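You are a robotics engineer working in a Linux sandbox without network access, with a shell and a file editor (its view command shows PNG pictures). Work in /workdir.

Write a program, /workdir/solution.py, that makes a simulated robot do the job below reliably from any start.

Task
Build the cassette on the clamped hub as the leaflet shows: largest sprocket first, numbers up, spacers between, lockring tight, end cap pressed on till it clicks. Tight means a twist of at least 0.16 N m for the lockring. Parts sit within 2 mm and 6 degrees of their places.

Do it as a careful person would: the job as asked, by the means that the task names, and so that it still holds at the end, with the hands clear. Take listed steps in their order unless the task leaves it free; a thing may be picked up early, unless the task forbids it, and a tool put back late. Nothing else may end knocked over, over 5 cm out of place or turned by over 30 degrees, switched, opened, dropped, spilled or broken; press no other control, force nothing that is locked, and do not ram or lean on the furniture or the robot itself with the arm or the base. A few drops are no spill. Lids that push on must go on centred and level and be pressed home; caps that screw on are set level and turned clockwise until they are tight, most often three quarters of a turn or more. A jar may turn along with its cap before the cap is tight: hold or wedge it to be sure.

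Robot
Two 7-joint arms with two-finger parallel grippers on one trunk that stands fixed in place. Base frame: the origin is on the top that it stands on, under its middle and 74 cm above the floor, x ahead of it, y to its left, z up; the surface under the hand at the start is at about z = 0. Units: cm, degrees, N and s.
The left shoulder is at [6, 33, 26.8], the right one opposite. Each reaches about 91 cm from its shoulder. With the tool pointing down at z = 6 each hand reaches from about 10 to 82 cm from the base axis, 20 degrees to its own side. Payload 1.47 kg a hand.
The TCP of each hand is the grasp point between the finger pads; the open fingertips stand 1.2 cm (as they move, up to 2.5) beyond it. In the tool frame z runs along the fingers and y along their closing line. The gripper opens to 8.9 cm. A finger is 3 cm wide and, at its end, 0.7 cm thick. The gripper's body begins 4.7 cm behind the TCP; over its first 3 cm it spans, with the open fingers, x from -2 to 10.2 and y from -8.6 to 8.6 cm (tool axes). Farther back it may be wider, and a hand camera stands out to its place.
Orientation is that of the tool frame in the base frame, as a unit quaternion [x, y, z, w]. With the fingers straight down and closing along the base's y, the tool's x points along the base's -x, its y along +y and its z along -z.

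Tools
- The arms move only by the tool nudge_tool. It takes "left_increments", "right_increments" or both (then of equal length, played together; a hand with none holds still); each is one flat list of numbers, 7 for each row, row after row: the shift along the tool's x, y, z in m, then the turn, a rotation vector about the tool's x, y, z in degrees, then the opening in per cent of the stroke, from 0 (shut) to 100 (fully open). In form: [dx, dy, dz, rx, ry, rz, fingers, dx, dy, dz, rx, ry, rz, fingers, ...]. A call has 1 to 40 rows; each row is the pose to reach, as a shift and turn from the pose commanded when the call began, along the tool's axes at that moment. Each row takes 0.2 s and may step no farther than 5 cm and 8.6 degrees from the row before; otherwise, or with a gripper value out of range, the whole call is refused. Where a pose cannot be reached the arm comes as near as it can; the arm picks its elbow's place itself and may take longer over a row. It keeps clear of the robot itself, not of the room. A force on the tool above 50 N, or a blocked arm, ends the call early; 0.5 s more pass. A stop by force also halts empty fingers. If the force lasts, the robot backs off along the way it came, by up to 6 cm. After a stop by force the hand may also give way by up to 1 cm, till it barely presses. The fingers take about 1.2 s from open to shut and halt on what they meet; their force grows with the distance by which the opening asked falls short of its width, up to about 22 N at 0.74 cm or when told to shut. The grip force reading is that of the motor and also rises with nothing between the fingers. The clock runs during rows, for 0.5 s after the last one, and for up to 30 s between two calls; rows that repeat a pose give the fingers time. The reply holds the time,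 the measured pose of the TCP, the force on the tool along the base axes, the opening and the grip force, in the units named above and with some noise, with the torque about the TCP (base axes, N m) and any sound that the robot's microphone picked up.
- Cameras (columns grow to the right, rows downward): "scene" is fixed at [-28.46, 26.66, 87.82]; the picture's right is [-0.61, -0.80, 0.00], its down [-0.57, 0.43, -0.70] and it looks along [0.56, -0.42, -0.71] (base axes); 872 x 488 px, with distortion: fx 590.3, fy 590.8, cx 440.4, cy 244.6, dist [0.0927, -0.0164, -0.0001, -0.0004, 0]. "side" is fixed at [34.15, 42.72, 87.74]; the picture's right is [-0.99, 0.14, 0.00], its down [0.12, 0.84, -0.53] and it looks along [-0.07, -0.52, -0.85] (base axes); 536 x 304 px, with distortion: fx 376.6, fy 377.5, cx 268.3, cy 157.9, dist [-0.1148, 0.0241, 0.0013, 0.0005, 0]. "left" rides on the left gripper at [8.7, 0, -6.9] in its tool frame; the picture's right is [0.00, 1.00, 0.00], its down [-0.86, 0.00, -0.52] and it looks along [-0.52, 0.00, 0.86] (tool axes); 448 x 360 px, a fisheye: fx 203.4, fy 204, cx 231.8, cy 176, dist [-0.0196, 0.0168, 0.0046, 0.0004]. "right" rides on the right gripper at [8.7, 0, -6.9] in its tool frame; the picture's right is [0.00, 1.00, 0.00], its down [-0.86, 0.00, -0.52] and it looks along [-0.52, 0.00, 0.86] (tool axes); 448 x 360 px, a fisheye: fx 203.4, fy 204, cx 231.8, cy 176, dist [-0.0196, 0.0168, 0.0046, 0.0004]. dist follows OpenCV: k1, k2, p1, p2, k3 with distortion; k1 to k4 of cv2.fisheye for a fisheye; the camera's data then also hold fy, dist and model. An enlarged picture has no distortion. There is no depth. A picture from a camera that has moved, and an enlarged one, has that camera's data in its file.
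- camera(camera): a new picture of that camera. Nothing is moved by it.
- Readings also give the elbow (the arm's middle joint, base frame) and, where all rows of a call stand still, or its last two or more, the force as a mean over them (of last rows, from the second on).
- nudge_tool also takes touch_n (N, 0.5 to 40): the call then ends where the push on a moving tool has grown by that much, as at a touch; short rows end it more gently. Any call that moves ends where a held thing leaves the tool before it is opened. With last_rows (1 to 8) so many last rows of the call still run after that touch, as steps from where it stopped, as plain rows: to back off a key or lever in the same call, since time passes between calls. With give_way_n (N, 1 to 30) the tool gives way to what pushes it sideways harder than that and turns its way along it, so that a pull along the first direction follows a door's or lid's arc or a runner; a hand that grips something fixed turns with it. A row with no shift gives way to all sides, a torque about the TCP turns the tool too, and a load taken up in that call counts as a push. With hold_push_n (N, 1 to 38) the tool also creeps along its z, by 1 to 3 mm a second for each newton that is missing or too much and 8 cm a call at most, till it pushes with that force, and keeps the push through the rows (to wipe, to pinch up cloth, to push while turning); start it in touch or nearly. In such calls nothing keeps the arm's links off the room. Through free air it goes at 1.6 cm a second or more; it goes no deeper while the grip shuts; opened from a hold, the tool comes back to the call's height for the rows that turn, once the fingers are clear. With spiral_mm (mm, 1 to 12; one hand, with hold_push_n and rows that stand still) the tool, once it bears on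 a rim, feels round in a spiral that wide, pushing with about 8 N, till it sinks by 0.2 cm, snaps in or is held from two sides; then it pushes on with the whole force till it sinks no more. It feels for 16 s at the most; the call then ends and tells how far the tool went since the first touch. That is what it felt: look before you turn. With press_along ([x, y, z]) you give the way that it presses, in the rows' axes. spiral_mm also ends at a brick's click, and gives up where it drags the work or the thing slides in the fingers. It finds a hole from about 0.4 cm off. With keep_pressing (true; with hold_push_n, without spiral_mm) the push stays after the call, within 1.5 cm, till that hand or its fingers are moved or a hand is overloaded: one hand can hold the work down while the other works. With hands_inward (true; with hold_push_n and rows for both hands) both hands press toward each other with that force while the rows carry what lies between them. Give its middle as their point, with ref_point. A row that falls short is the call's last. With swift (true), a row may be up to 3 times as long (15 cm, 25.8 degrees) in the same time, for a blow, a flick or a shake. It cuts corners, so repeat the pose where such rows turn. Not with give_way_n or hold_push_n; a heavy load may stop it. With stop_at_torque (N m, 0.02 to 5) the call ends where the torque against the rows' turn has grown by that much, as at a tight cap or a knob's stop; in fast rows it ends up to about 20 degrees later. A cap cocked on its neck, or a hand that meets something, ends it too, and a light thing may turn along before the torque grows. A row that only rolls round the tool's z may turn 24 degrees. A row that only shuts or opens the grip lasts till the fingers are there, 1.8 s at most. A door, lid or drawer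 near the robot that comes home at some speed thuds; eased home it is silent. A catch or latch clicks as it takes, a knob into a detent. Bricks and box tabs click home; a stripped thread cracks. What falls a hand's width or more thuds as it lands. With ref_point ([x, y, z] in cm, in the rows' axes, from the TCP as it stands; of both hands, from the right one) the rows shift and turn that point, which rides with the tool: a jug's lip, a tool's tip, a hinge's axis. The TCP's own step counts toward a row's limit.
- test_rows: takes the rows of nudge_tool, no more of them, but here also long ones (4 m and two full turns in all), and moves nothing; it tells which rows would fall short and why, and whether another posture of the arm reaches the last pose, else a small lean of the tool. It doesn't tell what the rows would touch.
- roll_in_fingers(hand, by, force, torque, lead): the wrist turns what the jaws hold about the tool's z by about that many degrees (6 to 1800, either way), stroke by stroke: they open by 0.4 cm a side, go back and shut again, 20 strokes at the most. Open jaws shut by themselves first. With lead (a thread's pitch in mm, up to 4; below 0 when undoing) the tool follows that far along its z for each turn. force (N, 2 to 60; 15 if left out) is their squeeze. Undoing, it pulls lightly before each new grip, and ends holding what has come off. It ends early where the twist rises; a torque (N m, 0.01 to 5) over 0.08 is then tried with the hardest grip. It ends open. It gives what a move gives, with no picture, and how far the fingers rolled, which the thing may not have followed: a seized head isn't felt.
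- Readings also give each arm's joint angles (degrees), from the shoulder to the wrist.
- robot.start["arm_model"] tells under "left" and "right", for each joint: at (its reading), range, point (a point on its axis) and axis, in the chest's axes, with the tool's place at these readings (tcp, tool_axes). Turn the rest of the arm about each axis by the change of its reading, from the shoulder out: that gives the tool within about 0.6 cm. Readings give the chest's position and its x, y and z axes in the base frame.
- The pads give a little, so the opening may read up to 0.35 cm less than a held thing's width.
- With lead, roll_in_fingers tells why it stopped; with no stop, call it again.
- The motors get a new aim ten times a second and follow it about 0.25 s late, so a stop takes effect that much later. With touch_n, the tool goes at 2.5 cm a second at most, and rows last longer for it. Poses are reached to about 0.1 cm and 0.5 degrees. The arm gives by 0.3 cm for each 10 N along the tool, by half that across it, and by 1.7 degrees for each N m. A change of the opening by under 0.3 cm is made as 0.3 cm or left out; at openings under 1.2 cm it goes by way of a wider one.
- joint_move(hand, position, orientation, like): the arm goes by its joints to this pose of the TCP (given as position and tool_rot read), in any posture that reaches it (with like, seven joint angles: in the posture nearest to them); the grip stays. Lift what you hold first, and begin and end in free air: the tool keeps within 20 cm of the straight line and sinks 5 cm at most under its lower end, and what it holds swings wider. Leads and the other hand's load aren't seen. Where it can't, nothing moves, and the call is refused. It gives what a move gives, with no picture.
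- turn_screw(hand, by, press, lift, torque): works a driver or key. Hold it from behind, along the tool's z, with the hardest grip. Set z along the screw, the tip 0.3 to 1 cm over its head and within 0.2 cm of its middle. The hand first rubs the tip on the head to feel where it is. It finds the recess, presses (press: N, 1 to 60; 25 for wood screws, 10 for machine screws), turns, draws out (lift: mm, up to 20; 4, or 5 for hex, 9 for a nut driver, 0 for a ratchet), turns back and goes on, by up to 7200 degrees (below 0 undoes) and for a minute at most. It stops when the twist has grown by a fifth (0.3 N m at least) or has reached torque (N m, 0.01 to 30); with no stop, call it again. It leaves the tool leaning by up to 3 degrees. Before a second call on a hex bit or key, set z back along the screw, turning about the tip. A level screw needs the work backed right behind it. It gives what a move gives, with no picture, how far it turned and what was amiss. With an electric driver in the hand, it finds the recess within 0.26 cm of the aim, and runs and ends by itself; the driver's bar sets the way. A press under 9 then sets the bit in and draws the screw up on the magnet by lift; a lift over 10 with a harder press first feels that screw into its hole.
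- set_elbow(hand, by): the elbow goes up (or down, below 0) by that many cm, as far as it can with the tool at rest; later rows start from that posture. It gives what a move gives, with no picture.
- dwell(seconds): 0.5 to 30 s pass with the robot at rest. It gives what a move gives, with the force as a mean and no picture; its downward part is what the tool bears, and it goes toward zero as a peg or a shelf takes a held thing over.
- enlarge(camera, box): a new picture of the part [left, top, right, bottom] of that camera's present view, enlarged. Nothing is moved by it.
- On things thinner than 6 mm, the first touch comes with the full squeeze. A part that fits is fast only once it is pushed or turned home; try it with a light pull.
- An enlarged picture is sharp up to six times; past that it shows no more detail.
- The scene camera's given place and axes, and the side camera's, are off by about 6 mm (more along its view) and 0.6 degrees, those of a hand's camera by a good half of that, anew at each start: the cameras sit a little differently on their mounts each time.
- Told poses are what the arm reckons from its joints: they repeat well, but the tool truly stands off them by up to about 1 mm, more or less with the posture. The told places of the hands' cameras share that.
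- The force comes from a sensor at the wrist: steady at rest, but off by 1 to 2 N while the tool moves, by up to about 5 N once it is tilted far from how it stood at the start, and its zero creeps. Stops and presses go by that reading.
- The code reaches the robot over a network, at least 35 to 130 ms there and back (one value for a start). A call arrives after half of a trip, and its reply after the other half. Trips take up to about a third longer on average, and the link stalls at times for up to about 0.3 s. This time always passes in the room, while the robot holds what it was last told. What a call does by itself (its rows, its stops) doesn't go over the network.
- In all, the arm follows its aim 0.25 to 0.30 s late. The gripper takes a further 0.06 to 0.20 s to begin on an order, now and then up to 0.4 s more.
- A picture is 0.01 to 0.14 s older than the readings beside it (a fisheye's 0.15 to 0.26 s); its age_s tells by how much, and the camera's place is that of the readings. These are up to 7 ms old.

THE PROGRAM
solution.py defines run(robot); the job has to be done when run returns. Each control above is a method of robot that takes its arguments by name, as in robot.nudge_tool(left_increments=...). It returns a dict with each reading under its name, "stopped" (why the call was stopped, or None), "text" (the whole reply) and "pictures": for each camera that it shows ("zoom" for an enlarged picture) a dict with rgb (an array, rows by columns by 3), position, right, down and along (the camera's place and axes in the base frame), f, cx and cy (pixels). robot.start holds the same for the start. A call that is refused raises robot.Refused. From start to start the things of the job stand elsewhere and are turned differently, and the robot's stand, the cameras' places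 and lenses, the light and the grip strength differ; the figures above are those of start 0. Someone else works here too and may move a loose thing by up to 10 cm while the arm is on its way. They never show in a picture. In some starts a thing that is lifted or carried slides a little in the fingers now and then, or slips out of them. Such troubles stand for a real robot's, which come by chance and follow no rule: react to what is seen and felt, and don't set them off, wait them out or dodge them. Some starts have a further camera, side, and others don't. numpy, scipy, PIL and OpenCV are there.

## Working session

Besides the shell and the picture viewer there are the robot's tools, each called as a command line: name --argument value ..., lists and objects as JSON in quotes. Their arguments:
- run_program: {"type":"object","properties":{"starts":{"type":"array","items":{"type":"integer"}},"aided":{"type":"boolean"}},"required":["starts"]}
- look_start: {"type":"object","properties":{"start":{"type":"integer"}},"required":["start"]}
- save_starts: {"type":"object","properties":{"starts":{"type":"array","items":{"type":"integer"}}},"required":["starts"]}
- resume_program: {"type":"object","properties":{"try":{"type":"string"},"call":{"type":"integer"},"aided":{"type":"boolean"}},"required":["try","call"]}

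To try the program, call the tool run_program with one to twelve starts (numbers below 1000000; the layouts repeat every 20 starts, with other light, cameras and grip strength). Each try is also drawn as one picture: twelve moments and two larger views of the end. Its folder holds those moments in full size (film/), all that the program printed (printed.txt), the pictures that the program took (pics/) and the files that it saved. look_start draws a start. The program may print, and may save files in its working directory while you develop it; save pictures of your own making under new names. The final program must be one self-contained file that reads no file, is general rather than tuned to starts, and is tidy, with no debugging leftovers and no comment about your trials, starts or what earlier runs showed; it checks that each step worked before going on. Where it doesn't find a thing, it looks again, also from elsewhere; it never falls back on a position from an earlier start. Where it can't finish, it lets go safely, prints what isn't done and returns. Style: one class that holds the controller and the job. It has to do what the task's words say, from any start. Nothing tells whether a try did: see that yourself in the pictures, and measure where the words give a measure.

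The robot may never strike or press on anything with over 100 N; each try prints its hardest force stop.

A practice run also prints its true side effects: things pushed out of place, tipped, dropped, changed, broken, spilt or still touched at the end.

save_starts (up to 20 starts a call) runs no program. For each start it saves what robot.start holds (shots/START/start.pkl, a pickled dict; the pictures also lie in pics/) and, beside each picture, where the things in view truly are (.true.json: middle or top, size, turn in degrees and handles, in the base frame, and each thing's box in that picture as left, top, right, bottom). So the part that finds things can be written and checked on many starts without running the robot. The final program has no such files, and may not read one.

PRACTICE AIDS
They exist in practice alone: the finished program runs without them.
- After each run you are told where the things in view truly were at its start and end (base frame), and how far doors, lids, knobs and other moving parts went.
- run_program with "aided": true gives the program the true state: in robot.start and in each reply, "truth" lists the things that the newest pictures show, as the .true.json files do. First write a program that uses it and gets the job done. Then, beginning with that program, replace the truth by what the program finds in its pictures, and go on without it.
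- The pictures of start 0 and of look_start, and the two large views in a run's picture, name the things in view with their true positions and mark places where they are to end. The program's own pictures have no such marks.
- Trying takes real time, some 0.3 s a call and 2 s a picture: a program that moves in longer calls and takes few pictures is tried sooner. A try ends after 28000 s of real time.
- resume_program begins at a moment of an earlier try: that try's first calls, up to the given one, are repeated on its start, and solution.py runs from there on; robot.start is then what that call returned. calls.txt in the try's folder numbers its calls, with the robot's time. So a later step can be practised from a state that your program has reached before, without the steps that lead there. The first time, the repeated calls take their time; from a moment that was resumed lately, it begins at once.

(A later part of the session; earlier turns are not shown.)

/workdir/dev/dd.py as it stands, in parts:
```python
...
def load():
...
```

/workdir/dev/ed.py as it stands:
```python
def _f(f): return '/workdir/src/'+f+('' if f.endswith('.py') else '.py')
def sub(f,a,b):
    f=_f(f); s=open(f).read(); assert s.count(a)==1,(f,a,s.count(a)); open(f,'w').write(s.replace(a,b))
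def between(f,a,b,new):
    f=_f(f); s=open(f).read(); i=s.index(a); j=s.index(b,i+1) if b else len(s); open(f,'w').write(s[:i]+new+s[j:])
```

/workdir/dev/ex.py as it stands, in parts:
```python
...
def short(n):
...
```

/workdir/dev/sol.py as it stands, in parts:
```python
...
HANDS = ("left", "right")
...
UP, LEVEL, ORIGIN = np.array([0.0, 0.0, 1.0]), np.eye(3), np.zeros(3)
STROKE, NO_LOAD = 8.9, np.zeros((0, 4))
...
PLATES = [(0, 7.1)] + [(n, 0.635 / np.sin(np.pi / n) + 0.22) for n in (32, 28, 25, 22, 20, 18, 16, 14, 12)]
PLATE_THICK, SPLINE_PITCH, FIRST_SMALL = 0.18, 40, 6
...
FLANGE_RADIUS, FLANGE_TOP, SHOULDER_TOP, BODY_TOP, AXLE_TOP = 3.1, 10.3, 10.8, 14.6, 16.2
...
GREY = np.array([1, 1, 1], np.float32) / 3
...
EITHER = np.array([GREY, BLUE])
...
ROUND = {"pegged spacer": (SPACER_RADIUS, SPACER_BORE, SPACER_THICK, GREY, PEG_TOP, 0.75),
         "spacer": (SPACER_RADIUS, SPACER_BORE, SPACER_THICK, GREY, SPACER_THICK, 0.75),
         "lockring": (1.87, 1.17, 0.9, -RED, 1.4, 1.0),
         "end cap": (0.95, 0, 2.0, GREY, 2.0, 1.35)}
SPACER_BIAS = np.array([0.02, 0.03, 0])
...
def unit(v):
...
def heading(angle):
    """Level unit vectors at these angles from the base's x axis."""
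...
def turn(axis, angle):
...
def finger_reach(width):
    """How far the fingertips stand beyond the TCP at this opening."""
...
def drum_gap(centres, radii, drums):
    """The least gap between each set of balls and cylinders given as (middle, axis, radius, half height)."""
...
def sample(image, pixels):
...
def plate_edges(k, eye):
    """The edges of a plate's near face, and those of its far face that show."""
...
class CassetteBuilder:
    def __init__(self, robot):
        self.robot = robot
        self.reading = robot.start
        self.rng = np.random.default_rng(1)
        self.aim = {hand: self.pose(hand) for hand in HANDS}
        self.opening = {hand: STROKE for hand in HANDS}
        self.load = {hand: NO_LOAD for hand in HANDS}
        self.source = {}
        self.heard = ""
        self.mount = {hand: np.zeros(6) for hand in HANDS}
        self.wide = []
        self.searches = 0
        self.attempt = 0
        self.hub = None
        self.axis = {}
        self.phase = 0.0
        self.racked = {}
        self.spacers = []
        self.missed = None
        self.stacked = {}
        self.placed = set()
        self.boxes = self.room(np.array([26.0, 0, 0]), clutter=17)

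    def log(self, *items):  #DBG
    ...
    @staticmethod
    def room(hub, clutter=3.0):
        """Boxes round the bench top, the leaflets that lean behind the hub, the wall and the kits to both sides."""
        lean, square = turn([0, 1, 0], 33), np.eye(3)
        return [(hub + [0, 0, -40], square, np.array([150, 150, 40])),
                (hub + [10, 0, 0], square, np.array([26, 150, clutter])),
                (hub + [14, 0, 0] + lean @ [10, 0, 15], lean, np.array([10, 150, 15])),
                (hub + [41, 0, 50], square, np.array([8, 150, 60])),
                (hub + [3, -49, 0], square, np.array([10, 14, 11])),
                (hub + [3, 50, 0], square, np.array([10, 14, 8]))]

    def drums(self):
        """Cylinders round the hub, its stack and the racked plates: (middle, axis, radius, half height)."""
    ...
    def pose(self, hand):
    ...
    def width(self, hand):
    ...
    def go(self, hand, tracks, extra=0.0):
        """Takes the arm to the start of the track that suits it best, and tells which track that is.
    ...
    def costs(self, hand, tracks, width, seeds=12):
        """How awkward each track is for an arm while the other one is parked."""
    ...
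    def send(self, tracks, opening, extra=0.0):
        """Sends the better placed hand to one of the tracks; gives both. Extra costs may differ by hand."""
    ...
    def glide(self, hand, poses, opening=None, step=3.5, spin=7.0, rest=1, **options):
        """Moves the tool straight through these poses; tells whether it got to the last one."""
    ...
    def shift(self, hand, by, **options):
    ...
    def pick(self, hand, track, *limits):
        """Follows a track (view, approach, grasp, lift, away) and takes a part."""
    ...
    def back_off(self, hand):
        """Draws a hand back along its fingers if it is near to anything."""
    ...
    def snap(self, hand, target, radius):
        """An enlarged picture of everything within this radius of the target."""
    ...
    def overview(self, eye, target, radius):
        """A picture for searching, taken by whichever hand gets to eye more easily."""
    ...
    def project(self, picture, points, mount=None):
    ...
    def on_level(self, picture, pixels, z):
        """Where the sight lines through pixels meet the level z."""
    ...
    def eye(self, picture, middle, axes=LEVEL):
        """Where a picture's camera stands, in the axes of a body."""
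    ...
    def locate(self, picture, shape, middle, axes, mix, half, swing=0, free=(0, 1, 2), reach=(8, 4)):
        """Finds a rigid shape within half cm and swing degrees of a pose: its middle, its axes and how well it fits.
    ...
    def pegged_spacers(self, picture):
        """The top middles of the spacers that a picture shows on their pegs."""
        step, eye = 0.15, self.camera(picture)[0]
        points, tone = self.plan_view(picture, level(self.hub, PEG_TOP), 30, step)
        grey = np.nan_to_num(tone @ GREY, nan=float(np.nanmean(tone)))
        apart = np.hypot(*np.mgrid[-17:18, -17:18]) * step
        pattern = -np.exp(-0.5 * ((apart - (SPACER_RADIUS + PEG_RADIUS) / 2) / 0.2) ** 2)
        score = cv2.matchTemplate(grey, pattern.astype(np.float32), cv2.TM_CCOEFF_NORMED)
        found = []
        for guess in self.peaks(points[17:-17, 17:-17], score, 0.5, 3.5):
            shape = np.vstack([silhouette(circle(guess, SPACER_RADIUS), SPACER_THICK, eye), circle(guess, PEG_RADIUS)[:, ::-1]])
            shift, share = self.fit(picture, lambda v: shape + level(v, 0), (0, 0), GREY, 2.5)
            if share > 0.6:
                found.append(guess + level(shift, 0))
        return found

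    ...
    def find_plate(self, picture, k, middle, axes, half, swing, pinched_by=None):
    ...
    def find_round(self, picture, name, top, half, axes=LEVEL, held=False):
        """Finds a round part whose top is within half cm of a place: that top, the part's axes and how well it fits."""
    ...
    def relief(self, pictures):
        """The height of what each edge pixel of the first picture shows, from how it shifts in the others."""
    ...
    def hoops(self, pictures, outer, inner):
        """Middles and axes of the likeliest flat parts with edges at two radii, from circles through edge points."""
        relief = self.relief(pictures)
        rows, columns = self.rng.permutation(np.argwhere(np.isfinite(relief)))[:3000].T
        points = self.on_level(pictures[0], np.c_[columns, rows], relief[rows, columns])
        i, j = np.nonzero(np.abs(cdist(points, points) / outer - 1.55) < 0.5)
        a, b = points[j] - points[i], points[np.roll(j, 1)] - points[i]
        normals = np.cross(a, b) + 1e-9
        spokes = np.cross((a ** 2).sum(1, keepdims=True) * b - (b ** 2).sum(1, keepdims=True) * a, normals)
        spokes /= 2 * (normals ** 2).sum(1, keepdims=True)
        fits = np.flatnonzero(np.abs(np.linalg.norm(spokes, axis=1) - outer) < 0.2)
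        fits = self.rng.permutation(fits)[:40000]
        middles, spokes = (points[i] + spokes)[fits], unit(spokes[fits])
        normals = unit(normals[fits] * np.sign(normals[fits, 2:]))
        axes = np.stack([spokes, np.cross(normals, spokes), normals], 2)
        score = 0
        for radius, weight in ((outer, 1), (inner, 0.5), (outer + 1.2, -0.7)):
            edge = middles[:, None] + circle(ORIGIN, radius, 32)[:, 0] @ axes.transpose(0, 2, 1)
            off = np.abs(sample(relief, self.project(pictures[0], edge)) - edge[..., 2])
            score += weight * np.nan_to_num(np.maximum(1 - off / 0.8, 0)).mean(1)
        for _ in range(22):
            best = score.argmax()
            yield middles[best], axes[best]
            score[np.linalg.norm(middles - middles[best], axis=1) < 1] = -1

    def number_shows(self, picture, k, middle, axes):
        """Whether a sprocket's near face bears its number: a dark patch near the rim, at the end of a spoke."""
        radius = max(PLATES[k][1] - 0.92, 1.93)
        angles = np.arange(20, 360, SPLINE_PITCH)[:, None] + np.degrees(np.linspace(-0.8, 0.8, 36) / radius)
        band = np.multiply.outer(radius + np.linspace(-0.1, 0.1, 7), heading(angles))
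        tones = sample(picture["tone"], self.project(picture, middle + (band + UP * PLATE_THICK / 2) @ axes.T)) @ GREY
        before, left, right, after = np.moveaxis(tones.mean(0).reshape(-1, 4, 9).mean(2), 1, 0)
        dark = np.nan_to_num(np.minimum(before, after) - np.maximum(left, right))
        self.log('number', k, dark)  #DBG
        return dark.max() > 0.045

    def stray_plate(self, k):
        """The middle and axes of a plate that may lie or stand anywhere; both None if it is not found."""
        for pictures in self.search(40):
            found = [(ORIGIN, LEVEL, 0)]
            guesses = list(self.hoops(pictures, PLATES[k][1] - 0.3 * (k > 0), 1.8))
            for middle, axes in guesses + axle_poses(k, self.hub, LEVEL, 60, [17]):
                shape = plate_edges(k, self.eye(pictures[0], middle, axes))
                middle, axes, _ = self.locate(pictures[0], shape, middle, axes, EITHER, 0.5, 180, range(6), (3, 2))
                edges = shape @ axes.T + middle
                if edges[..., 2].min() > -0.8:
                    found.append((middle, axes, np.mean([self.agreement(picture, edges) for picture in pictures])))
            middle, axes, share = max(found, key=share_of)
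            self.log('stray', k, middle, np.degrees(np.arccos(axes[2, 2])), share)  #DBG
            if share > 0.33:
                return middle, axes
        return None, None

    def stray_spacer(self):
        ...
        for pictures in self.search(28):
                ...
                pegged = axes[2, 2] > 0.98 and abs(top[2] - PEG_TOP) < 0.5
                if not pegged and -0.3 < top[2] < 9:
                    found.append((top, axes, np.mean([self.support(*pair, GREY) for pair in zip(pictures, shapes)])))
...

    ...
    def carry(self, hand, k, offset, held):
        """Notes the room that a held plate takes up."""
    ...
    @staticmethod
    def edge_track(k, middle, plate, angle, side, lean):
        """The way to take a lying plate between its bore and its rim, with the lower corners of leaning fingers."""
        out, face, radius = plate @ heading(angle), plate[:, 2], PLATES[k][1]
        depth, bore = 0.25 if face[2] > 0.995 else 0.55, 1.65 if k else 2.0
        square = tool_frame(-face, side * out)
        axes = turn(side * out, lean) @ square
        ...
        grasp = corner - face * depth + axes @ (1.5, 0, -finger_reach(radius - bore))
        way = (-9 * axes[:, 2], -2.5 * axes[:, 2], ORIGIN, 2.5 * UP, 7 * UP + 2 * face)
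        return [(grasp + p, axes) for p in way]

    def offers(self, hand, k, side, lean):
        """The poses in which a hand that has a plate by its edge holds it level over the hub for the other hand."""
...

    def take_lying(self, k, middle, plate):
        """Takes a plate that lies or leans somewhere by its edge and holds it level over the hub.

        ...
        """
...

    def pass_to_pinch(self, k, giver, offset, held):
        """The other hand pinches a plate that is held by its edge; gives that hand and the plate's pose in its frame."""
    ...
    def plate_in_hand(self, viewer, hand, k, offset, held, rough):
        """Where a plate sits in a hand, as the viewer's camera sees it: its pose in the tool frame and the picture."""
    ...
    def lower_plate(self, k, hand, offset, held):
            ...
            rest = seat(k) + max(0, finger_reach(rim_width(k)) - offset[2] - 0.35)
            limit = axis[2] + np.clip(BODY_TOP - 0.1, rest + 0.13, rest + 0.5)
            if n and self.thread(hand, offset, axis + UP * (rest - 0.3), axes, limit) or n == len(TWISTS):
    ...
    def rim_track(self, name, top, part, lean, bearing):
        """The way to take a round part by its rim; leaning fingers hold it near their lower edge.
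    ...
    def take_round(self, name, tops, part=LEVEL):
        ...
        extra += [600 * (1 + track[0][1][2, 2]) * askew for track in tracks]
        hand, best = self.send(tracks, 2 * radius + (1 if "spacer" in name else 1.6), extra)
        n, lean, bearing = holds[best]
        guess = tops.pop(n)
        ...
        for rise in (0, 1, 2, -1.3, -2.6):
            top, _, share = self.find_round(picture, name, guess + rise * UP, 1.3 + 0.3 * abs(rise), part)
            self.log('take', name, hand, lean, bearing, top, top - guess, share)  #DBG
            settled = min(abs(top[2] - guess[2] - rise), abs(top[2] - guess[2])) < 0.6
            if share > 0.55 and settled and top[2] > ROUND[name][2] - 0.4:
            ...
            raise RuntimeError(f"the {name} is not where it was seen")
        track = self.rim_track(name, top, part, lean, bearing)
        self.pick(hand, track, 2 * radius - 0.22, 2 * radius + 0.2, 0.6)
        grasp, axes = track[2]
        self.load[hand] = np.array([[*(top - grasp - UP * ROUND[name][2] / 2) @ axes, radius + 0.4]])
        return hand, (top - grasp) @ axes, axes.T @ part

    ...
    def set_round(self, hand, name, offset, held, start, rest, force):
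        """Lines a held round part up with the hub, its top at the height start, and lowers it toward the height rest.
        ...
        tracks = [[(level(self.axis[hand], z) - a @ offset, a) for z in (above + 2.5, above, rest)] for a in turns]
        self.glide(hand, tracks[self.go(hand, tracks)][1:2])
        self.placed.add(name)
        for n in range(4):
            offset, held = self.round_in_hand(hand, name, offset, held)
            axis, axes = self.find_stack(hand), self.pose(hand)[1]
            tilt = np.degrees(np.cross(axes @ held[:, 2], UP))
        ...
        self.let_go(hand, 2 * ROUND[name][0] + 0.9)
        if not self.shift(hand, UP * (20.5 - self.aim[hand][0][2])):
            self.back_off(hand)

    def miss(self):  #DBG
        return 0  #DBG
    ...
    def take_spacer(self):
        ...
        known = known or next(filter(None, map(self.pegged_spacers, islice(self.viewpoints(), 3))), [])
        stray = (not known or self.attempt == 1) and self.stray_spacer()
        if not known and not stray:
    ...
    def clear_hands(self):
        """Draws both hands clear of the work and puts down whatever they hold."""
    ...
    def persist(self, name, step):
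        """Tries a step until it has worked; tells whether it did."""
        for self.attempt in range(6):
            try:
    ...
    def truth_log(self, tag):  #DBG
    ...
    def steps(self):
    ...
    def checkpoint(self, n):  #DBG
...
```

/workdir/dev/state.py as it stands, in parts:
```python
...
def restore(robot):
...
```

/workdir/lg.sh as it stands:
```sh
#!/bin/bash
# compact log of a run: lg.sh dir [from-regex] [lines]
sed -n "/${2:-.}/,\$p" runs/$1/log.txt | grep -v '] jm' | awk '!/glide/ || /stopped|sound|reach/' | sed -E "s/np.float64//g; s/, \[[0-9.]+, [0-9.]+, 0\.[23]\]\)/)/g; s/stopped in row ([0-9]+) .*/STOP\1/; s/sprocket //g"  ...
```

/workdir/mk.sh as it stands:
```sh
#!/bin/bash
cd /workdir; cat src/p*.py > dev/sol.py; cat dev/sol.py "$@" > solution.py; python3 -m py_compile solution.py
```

```bash
cd /workdir/dev; cat > e2.py <<'E'
from ed import *
# cloud
sub('p2_init',"        self.missed = None\n","        self.missed = None\n        self.cloud = np.zeros((0, 3))\n")
sub('p2_init','def room(hub, clutter=3.0):','def room(hub, clutter=3.0, behind=14):')
sub('p2_init','(hub + [14, 0, 0] + lean','(hub + [behind, 0, 0] + lean')
sub('p8b_astray','''        rows, columns = self.rng.permutation(np.argwhere(np.isfinite(relief)))[:3000].T
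        points = self.on_level(pictures[0], np.c_[columns, rows], relief[rows, columns])
''','''        rows, columns = np.nonzero(np.isfinite(relief))
        self.cloud = self.on_level(pictures[0], np.c_[columns, rows], relief[rows, columns])
        points = self.rng.permutation(self.cloud)[:3000]
''')
between('p8b_astray','    def number_shows','    def stray_plate','''    def snags(self, tracks, opening, middle, axes, radius):
        """For each way to grasp a flat part, how much else the last search showed where the open fingers would be."""
        local = (self.cloud - middle) @ axes
        others = self.cloud[(np.abs(local[:, 2]) > 0.8) | (np.hypot(*local[:, :2].T) > radius + 0.3)]
        x, y, z = np.moveaxis([(others - p) @ tool for p, tool in (track[2] for track in tracks)], 2, 0)
        in_the_way = (np.abs(x) < 1.7) & (np.abs(np.abs(y) - opening / 2 - 0.35) < 0.65)
        return np.minimum((in_the_way & (z < finger_reach(opening) - 0.3)).sum(1), 300)

    def number_shows(self, picture, k, middle, axes):
        """Whether a sprocket's near face bears its number: fine dark strokes near the rim, at the end of a spoke."""
        radius = max(PLATES[k][1] - 0.92, 1.93)
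        angles = np.arange(20, 360, SPLINE_PITCH)[:, None] + np.degrees(np.linspace(-0.7, 0.7, 36) / radius)
        band = np.multiply.outer(radius + np.linspace(-0.1, 0.1, 5), heading(angles))
        tones = sample(picture["tone"], self.project(picture, middle + (band + UP * PLATE_THICK / 2) @ axes.T)) @ GREY
        ink = cv2.morphologyEx(np.nan_to_num(tones).reshape(-1, 36), cv2.MORPH_BLACKHAT, np.ones((1, 11), np.uint8))
        faintest_digit = ink[:, 8:29].reshape(5, 9, 3, 7).mean((0, 3)).min(1)
        self.log('number', k, faintest_digit.max() - np.median(faintest_digit))  #DBG
        return faintest_digit.max() - np.median(faintest_digit) > 0.045

''')
sub('p8b_astray','if not pegged and -0.3 < top[2] < 9:','if not pegged and -0.3 < top[2] < 9 and abs(top[1] - self.hub[1]) < 29:')
sub('p8b_astray','''            if share > 0.6:
                return top, axes''','''            if share > 0.71:
                return top, axes''')
# lying plates
sub('p9_plate','''    def edge_track(k, middle, plate, angle, side, lean):
        """The way to take a lying plate between its bore and its rim, with the lower corners of leaning fingers."""
        out, face, radius = plate @ heading(angle), plate[:, 2], PLATES[k][1]
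        depth, bore = 0.25 if face[2] > 0.995 else 0.55, 1.65 if k else 2.0
''','''    def edge_track(k, middle, plate, angle, side, lean, short=0.0):
        """The way to take a lying plate between its bore and its rim, with the lower corners of leaning fingers.

        They go as deep as the bore allows, less the length short.
        """
        out, face, radius = plate @ heading(angle), plate[:, 2], PLATES[k][1]
        depth, bore = max(0.2, 1.05 * np.sin(np.radians(2 * lean)) - short), 1.65 if k else 2.0
''')
sub('p9_plate','way = (-9 * axes[:, 2], -2.5 * axes[:, 2], ORIGIN, 2.5 * UP, 7 * UP + 2 * face)','way = (2 * face - 7 * axes[:, 2], 2.8 * face, ORIGIN, 2.5 * UP, 7 * UP + 2 * face)')
between('p9_plate','    def take_lying','    def pass_to_pinch','''    def choose_edge(self, k, middle, plate):
        """Sends a hand to the best way of taking a lying plate by its edge; gives the hand and that hold."""
        places, radius = PLATES[k][0] or 24, PLATES[k][1]
        angles = 90 + np.arange(0.5, places, 1 + (places > 20)) * 360 / places
        grips = [(side, lean) for side in (1, -1) for lean in ((15,) if plate[2, 2] > 0.995 else (25, 40))]
        holds = [(angle, *grip) for angle in angles for grip in grips]
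        tracks = [self.edge_track(k, middle, plate, *hold) for hold in holds]
        fingers = np.array([p + np.array([(0, y, z) for y in (-1, 1) for z in (-1, 1)]) * (0, radius / 2, 1) @ axes.T
                            for p, axes in (track[2] for track in tracks)])
        cramped = 60 * np.maximum(1 - drum_gap(fingers, 1.5, self.drums()), 0)
        cramped += self.snags(tracks, radius - 0.8, middle, plate, radius)
        steep = np.array([100 * (1 + track[2][1][2, 2]) for track in tracks])
        offering = {hand: [self.costs(hand, self.offers(hand, k, *grip), radius).min() for grip in grips]
                    for hand in HANDS}
        extra = {hand: cramped + steep + np.tile(offering[hand], len(angles)) for hand in HANDS}
        hand, n = self.send(tracks, radius - 0.8, extra)
        self.log('edge', cramped[n], cramped.min(), extra[hand][n])  #DBG
        self.glide(hand, tracks[n][1:2])
        return hand, holds[n]

    def take_lying(self, k, middle, plate):
        """Takes a plate that lies or leans somewhere by its edge and holds it level over the hub.

        Gives the hand and the plate's pose in its tool frame, with the plate's z on the side of its number.
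        """
        teeth, radius = PLATES[k]
        self.boxes = self.room(self.hub, behind=max(14, middle[0] - self.hub[0] + 3))
        picture = self.overview(middle + 26 * unit(plate[:, 2] + UP), middle, radius + 1.5)
        shape = plate_edges(k, self.eye(picture, middle, plate))
        middle, plate, _ = self.locate(picture, shape, middle, plate, EITHER, 0.4, 180, range(6), (4, 2))
        face_up = not teeth or self.number_shows(picture, k, middle, plate)
        hand, hold = self.choose_edge(k, middle, plate)
        picture = self.snap(hand, middle, radius + 1)
        middle, plate, share = self.find_plate(picture, k, middle, plate, 0.4, 2)
        self.log('lying', k, hand, hold, middle, np.degrees(np.arccos(plate[2, 2])), share, face_up, 0.0)  #DBG
        if share < 0.3:
            raise RuntimeError("the plate is not where it was seen")
        face_up = face_up or self.number_shows(picture, k, middle, plate)
        deepest = self.edge_track(k, middle, plate, *hold)[2]
        self.glide(hand, [deepest], touch_n=4)
        track = self.edge_track(k, middle, plate, *hold, max(0, (self.pose(hand)[0] - deepest[0]) @ plate[:, 2] - 0.1))
        self.pick(hand, track, radius - 2.5, radius - 1.2, 0.45)
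        offset, held = (middle - track[2][0]) @ track[2][1], track[2][1].T @ plate
        self.carry(hand, k, offset, held)
        self.go(hand, self.offers(hand, k, *hold[1:]))
        self.boxes = self.room(self.hub)
        offset, held, picture = self.plate_in_hand(hand, hand, k, offset, held, rough=True)
        p, axes = self.pose(hand)
        face_up = face_up or self.number_shows(picture, k, p + axes @ offset, axes @ held)
        return hand, offset, held if face_up else held @ turn(heading(40 * (teeth % 2)), 180)

''')
# round parts
sub('pa_ring','''        hand, best = self.send(tracks, 2 * radius + (1 if "spacer" in name else 1.6), extra)
''','''        opening = 2 * radius + (1 if "spacer" in name else 1.6)
        if name == "spacer":
            extra += self.snags(tracks, opening, tops[0], part, radius)
        hand, best = self.send(tracks, opening, extra)
''')
sub('pa_ring','''            top, _, share = self.find_round(picture, name, guess + rise * UP, 1.3 + 0.3 * abs(rise), part)
''','''            top, _, share = self.find_round(picture, name, guess + rise * UP, 1.3 + 0.3 * abs(rise), part)
            top, seen, share = self.find_round(picture, name, top, 0.1, part, True) if askew else (top, part, share)
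''')
sub('pa_ring','''        track = self.rim_track(name, top, part, lean, bearing)
        self.pick(''','''        track = self.rim_track(name, top, seen, lean, bearing)
        self.pick(''')
sub('pa_ring','return hand, (top - grasp) @ axes, axes.T @ part','return hand, (top - grasp) @ axes, axes.T @ seen')
sub('pa_ring','''        self.glide(hand, tracks[self.go(hand, tracks)][1:2])
        self.placed.add(name)
''','''        self.glide(hand, tracks[self.go(hand, tracks)][1:2])
''')
sub('pa_ring','''    def miss(self):  #DBG''','''    def place_round(self, hand, name, *how):
        """Sets a held round part on the hub. One that leaves the fingers over the hub counts as being there."""
        try:
            self.set_round(hand, name, *how)
        finally:
            if self.opening[hand] and np.linalg.norm((self.pose(hand)[0] - self.hub)[:2]) < 4:
                self.placed.add(name)

    def miss(self):  #DBG''')
sub('pa_ring','''        if not self.shift(hand, UP * (20.5 - self.aim[hand][0][2])):
            self.back_off(hand)

    def place_round''','''
    def place_round''')
sub('pa_ring','''                self.placed.add(name)
''','''                self.placed.add(name)
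        if not self.shift(hand, UP * (20.5 - self.aim[hand][0][2])):
            self.back_off(hand)
''')
for n in ('"spacer"','"lockring"','"end cap"'): sub('pa_ring',f'self.set_round(hand, {n},',f'self.place_round(hand, {n},')
sub('pb_job','for self.attempt in range(6):','for self.attempt in range(10):')
sub('pa_ring','(not known or self.attempt == 1)','(not known or self.attempt in (1, 2))')
E
python3 e2.py; cd ..; ./mk.sh; ./emb.sh 046_start265 left7; grep -n 'hand_over\|in hand 7' -m1 runs/046_start265/log.txt; sed -n '515,519p' runs/046_start265/calls.txt | cut -c1-100; tail -15 dev/x46.py 2>/dev/null; ls dev/x*.py | tr '\n' ' '
```

```text
[['481', '619.5', 's', 'nudge_tool'], ['482', '619.5', 's', 'enlarge']]
551:[645] in hand 7 slide [0.05, -0.02, 0.0] [-0.21, -0.04, 0.07] 0.68
515 658.9 s nudge_tool
516 660.7 s nudge_tool
517 662.5 s joint_move
518 664.6 s nudge_tool
519 667.5 s joint_move
dev/x1.py dev/x10.py dev/x11.py dev/x12.py dev/x2.py dev/x3.py dev/x4.py dev/x40.py dev/x41.py dev/x42.py dev/x43.py dev/x44.py dev/x45.py dev/x47.py dev/x5.py dev/x6.py dev/x7.py dev/x8.py dev/x9.py dev/xh.py dev/xp.py 
```

```bash
cd /workdir; cat > dev/xr.py <<'E'

def resume(robot,left,count,tweak=None):
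    c=restore(robot)
    for h in HANDS:
        c.aim[h]=c.pose(h)
        if tweak: c.opening[h]=max(c.width(h),.3); c.load[h]=NO_LOAD
    if tweak: c.source={}; tweak(c); c.clear_hands()
    for n,(name,step) in enumerate(c.steps()[21-left:][:count]):
        ok=c.persist(name,step); c.truth_log('step'); c.checkpoint(left-n-1)
        if not ok: break
    c.clear_hands(); print('END',name,ok)
E
cat > dev/xq.py <<'E'
def run(robot): resume(robot,7,5)
E
./mk.sh dev/state.py dev/xr.py dev/xq.py
```

```text
(no output)
```

resume_program --try "046_start265" --call 482 --aided true

```text
start 265: the program ran to its end; ended at 858 s after 195 calls; force stops 0; side effects: none; picture: runs/048_start265/film.png
truly, at the start (base frame, cm): spoke guard middle [38.1, -33.1, 7.7], turned -95.0 degrees; shiny thirty-two-tooth sprocket middle [42.3, 14.5, 7.3], turned -90.0 degrees; sprocket spacer middle [20.7, 3.8, 2.7], turned -90.0 degrees; shiny twenty-eight-tooth sprocket middle [33.3, -32.8, 6.5], turned -95.0 degrees; sprocket spacer middle [19.5, -20.6, 2.7], turned -90.0 degrees; shiny twenty-five-tooth sprocket middle [32.7, 14.5, 5.9], turned -90.0 degrees; sprocket spacer middle [27.1, 3.8, 2.7], turned -90.0 degrees; shiny twenty-two-tooth sprocket middle [37.4, 14.5, 5.3], turned -90.0 degrees; sprocket spacer middle [25.9, -20.6, 2.7], turned -90.0 degrees; shiny twenty-tooth sprocket middle [23.7, -32.0, 4.9], turned -95.0 degrees; sprocket spacer middle [33.5, 3.8, 2.7], turned -90.0 degrees; shiny eighteen-tooth sprocket middle [27.8, 14.5, 4.5], turned -90.0 degrees; sprocket spacer middle [32.3, -20.7, 2.7], turned -90.0 degrees; shiny sixteen-tooth sprocket middle [28.4, -32.4, 4.1], turned -95.0 degrees; sprocket spacer middle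 [39.9, 3.8, 2.7], turned -90.0 degrees; shiny fourteen-tooth sprocket middle [23.0, 14.5, 3.7], turned -90.0 degrees
truly, at the end (base frame, cm): spoke guard middle [30.8, -9.0, 10.4], turned -31.0 degrees; shiny thirty-two-tooth sprocket middle [30.8, -9.0, 10.9], turned -10.0 degrees; sprocket spacer middle [30.8, -9.0, 11.1], turned -110.0 degrees; shiny twenty-eight-tooth sprocket middle [30.8, -9.0, 11.3], turned -170.0 degrees; sprocket spacer middle [30.8, -9.0, 12.8], turned -50.0 degrees; shiny twenty-five-tooth sprocket middle [30.8, -9.0, 11.8], turned -170.0 degrees; sprocket spacer middle [30.8, -9.0, 12.4], turned -111.0 degrees; shiny twenty-two-tooth sprocket middle [30.8, -9.0, 12.2], turned -10.0 degrees; sprocket spacer middle [30.8, -9.0, 13.6], turned -69.0 degrees; shiny twenty-tooth sprocket middle [30.8, -9.0, 12.6], turned -10.0 degrees; sprocket spacer middle [30.8, -9.0, 13.2], turned -108.0 degrees; shiny eighteen-tooth sprocket middle [30.8, -9.0, 13.0], turned -10.0 degrees; sprocket spacer middle [30.8, -9.0, 14.1], turned -91.0 degrees; shiny sixteen-tooth sprocket middle [30.8, -9.0, 13.4], turned -50.0 degrees; sprocket spacer middle [30.8, -9.0, 12.0], turned -109.0 degrees; shiny fourteen-tooth sprocket middle [30.8, -9.0, 13.9], turned -170.0 degrees
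END 12-tooth sprocket True
```

```bash
cd /workdir; ./lg.sh 048_start265 . 70 170 | grep -v 'send\|standing\|stack\|hold '
```

```text
[620] STEP 16-tooth sprocket
[644] in hand 7 slide [-0.0, -0.1, -0.06] [-0.41, -0.18, 0.6] 0.67
[647] in hand 7 slide [-0.02, -0.04, -0.04] [0.32, 0.26, -0.5] 0.61
[657] in hand 7 slide [-0.02, 0.02, 0.05] [0.05, -0.14, 0.14] 0.64
[660] in hand 7 slide [-0.02, -0.02, 0.1] [0.75, 1.44, 3.12] 0.67
[662] glide right [30.84, -8.93, 14.81] err [0.04, 0.04, 0.2] w 6.88 F [-0.2, -0.1, 1.8] STOP9
[664] thread [0.04, 0.04, 0.2] 0.8
[664] thread [0.04, 0.04, 0.2] 0.8
[671] glide right [30.79, -8.98, 15.64] err [0.07, -0.01, 0.24] w 3.88 F [-0.4, 0.1, 1.6] STOP8
[673] press 13.59 -0.12 None
[674] STEP spacer 7
[687] take pegged spacer left 0 220 [25.97, -20.82, 2.91] [-0.08, -0.16, 0.06] 0.96
[701] in hand spacer slide [-0.04, -0.04, 0.03] [-1.07, -0.8] 0.88
[702] glide left [30.84, -9.11, 15.68] err [-0.02, -0.01, 0.28] w 4.12 F [-0.2, -0.4, 0.8] STOP9
[705] thread [-0.02, -0.01, 0.28] 0.6
[705] thread [-0.02, -0.01, 0.28] 0.6
[707] spacer shows free 13.91 [0.06, -0.02, -0.0] 29 1.0
[707] STEP 14-tooth sprocket
[742] in hand 8 slide [-0.01, -0.08, -0.27] [-0.17, -0.35, 0.09] 0.62
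[744] in hand 8 slide [-0.01, 0.02, 0.02] [0.34, -0.18, 0.2] 0.58
[754] in hand 8 slide [-0.03, -0.02, 0.05] [0.36, 0.06, 0.27] 0.62
[756] in hand 8 slide [0.02, 0.0, -0.02] [0.22, 0.06, 0.19] 0.63
[758] glide left [30.92, -9.11, 15.46] err [0.05, -0.05, 0.55] w 6.08 F [-0.9, -1.2, 0.2] STOP7
[760] thread [0.05, -0.05, 0.55] 0.58
[760] thread [0.05, -0.05, 0.55] 0.58
[767] glide left [30.85, -9.05, 16.07] err [0.13, 0.0, 0.33] w 3.88 F [-0.3, -0.9, 1.3] STOP7
[769] press 14.02 -0.03 None
[770] STEP spacer 8
[777] take pegged spacer left 0 260 [32.35, -20.83, 2.87] [-0.09, -0.13, 0.02] 0.96
[790] in hand spacer slide [0.01, 0.01, 0.08] [-0.12, -0.6] 0.92
[792] glide left [30.88, -9.08, 16.11] err [-0.02, -0.0, 0.26] w 4.12 F [-0.2, -0.8, 1.0] STOP7
[794] thread [-0.02, -0.0, 0.26] 0.6
[794] thread [-0.02, -0.0, 0.26] 0.6
[796] spacer shows free 14.37 [0.06, -0.02, 0.0] 38 1.0
[796] STEP 12-tooth sprocket
[821] in hand 9 slide [-0.03, 0.09, -0.33] [0.24, 0.18, -0.26] 0.61
[824] in hand 9 slide [-0.01, -0.01, 0.02] [-0.14, 0.04, 0.04] 0.55
[833] in hand 9 slide [0.01, -0.01, -0.01] [-0.24, 0.01, -0.14] 0.62
[836] in hand 9 slide [-0.05, 0.01, 0.01] [-0.23, -0.06, -0.03] 0.61
[838] glide right [30.81, -8.93, 16.04] err [-0.01, 0.01, 0.5] w 5.27 F [0.0, 0.6, 1.2] STOP6
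[839] thread [-0.0, 0.01, 0.5] 0.43
[839] glide right [30.8, -8.92, 16.54] err [-0.05, 0.05, -0.34] w 5.27 F [1.1, 1.0, 1.7] STOP3
[845] thread [-0.03, 0.05, 0.16] 0.43
[853] press 14.46 -0.13 None
```

```bash
cd /workdir/dev; python3 - <<'E'
from ed import *
sub('p9_plate','np.clip(BODY_TOP - 0.1, rest + 0.13, rest + 0.5)','np.clip(BODY_TOP - 0.2, rest + 0.13, rest + 0.5)')
E
cat > xp.py <<'E'

NSTEPS=6
def plan(d):
    m=lambda: str(d.choice(['top','carry'],p=[.5,.5]))
    return {n:m() for n in (1,2,3,5)}
E
cd ..; ./mk.sh dev/x47.py dev/xp.py
```

```text
(no output)
```

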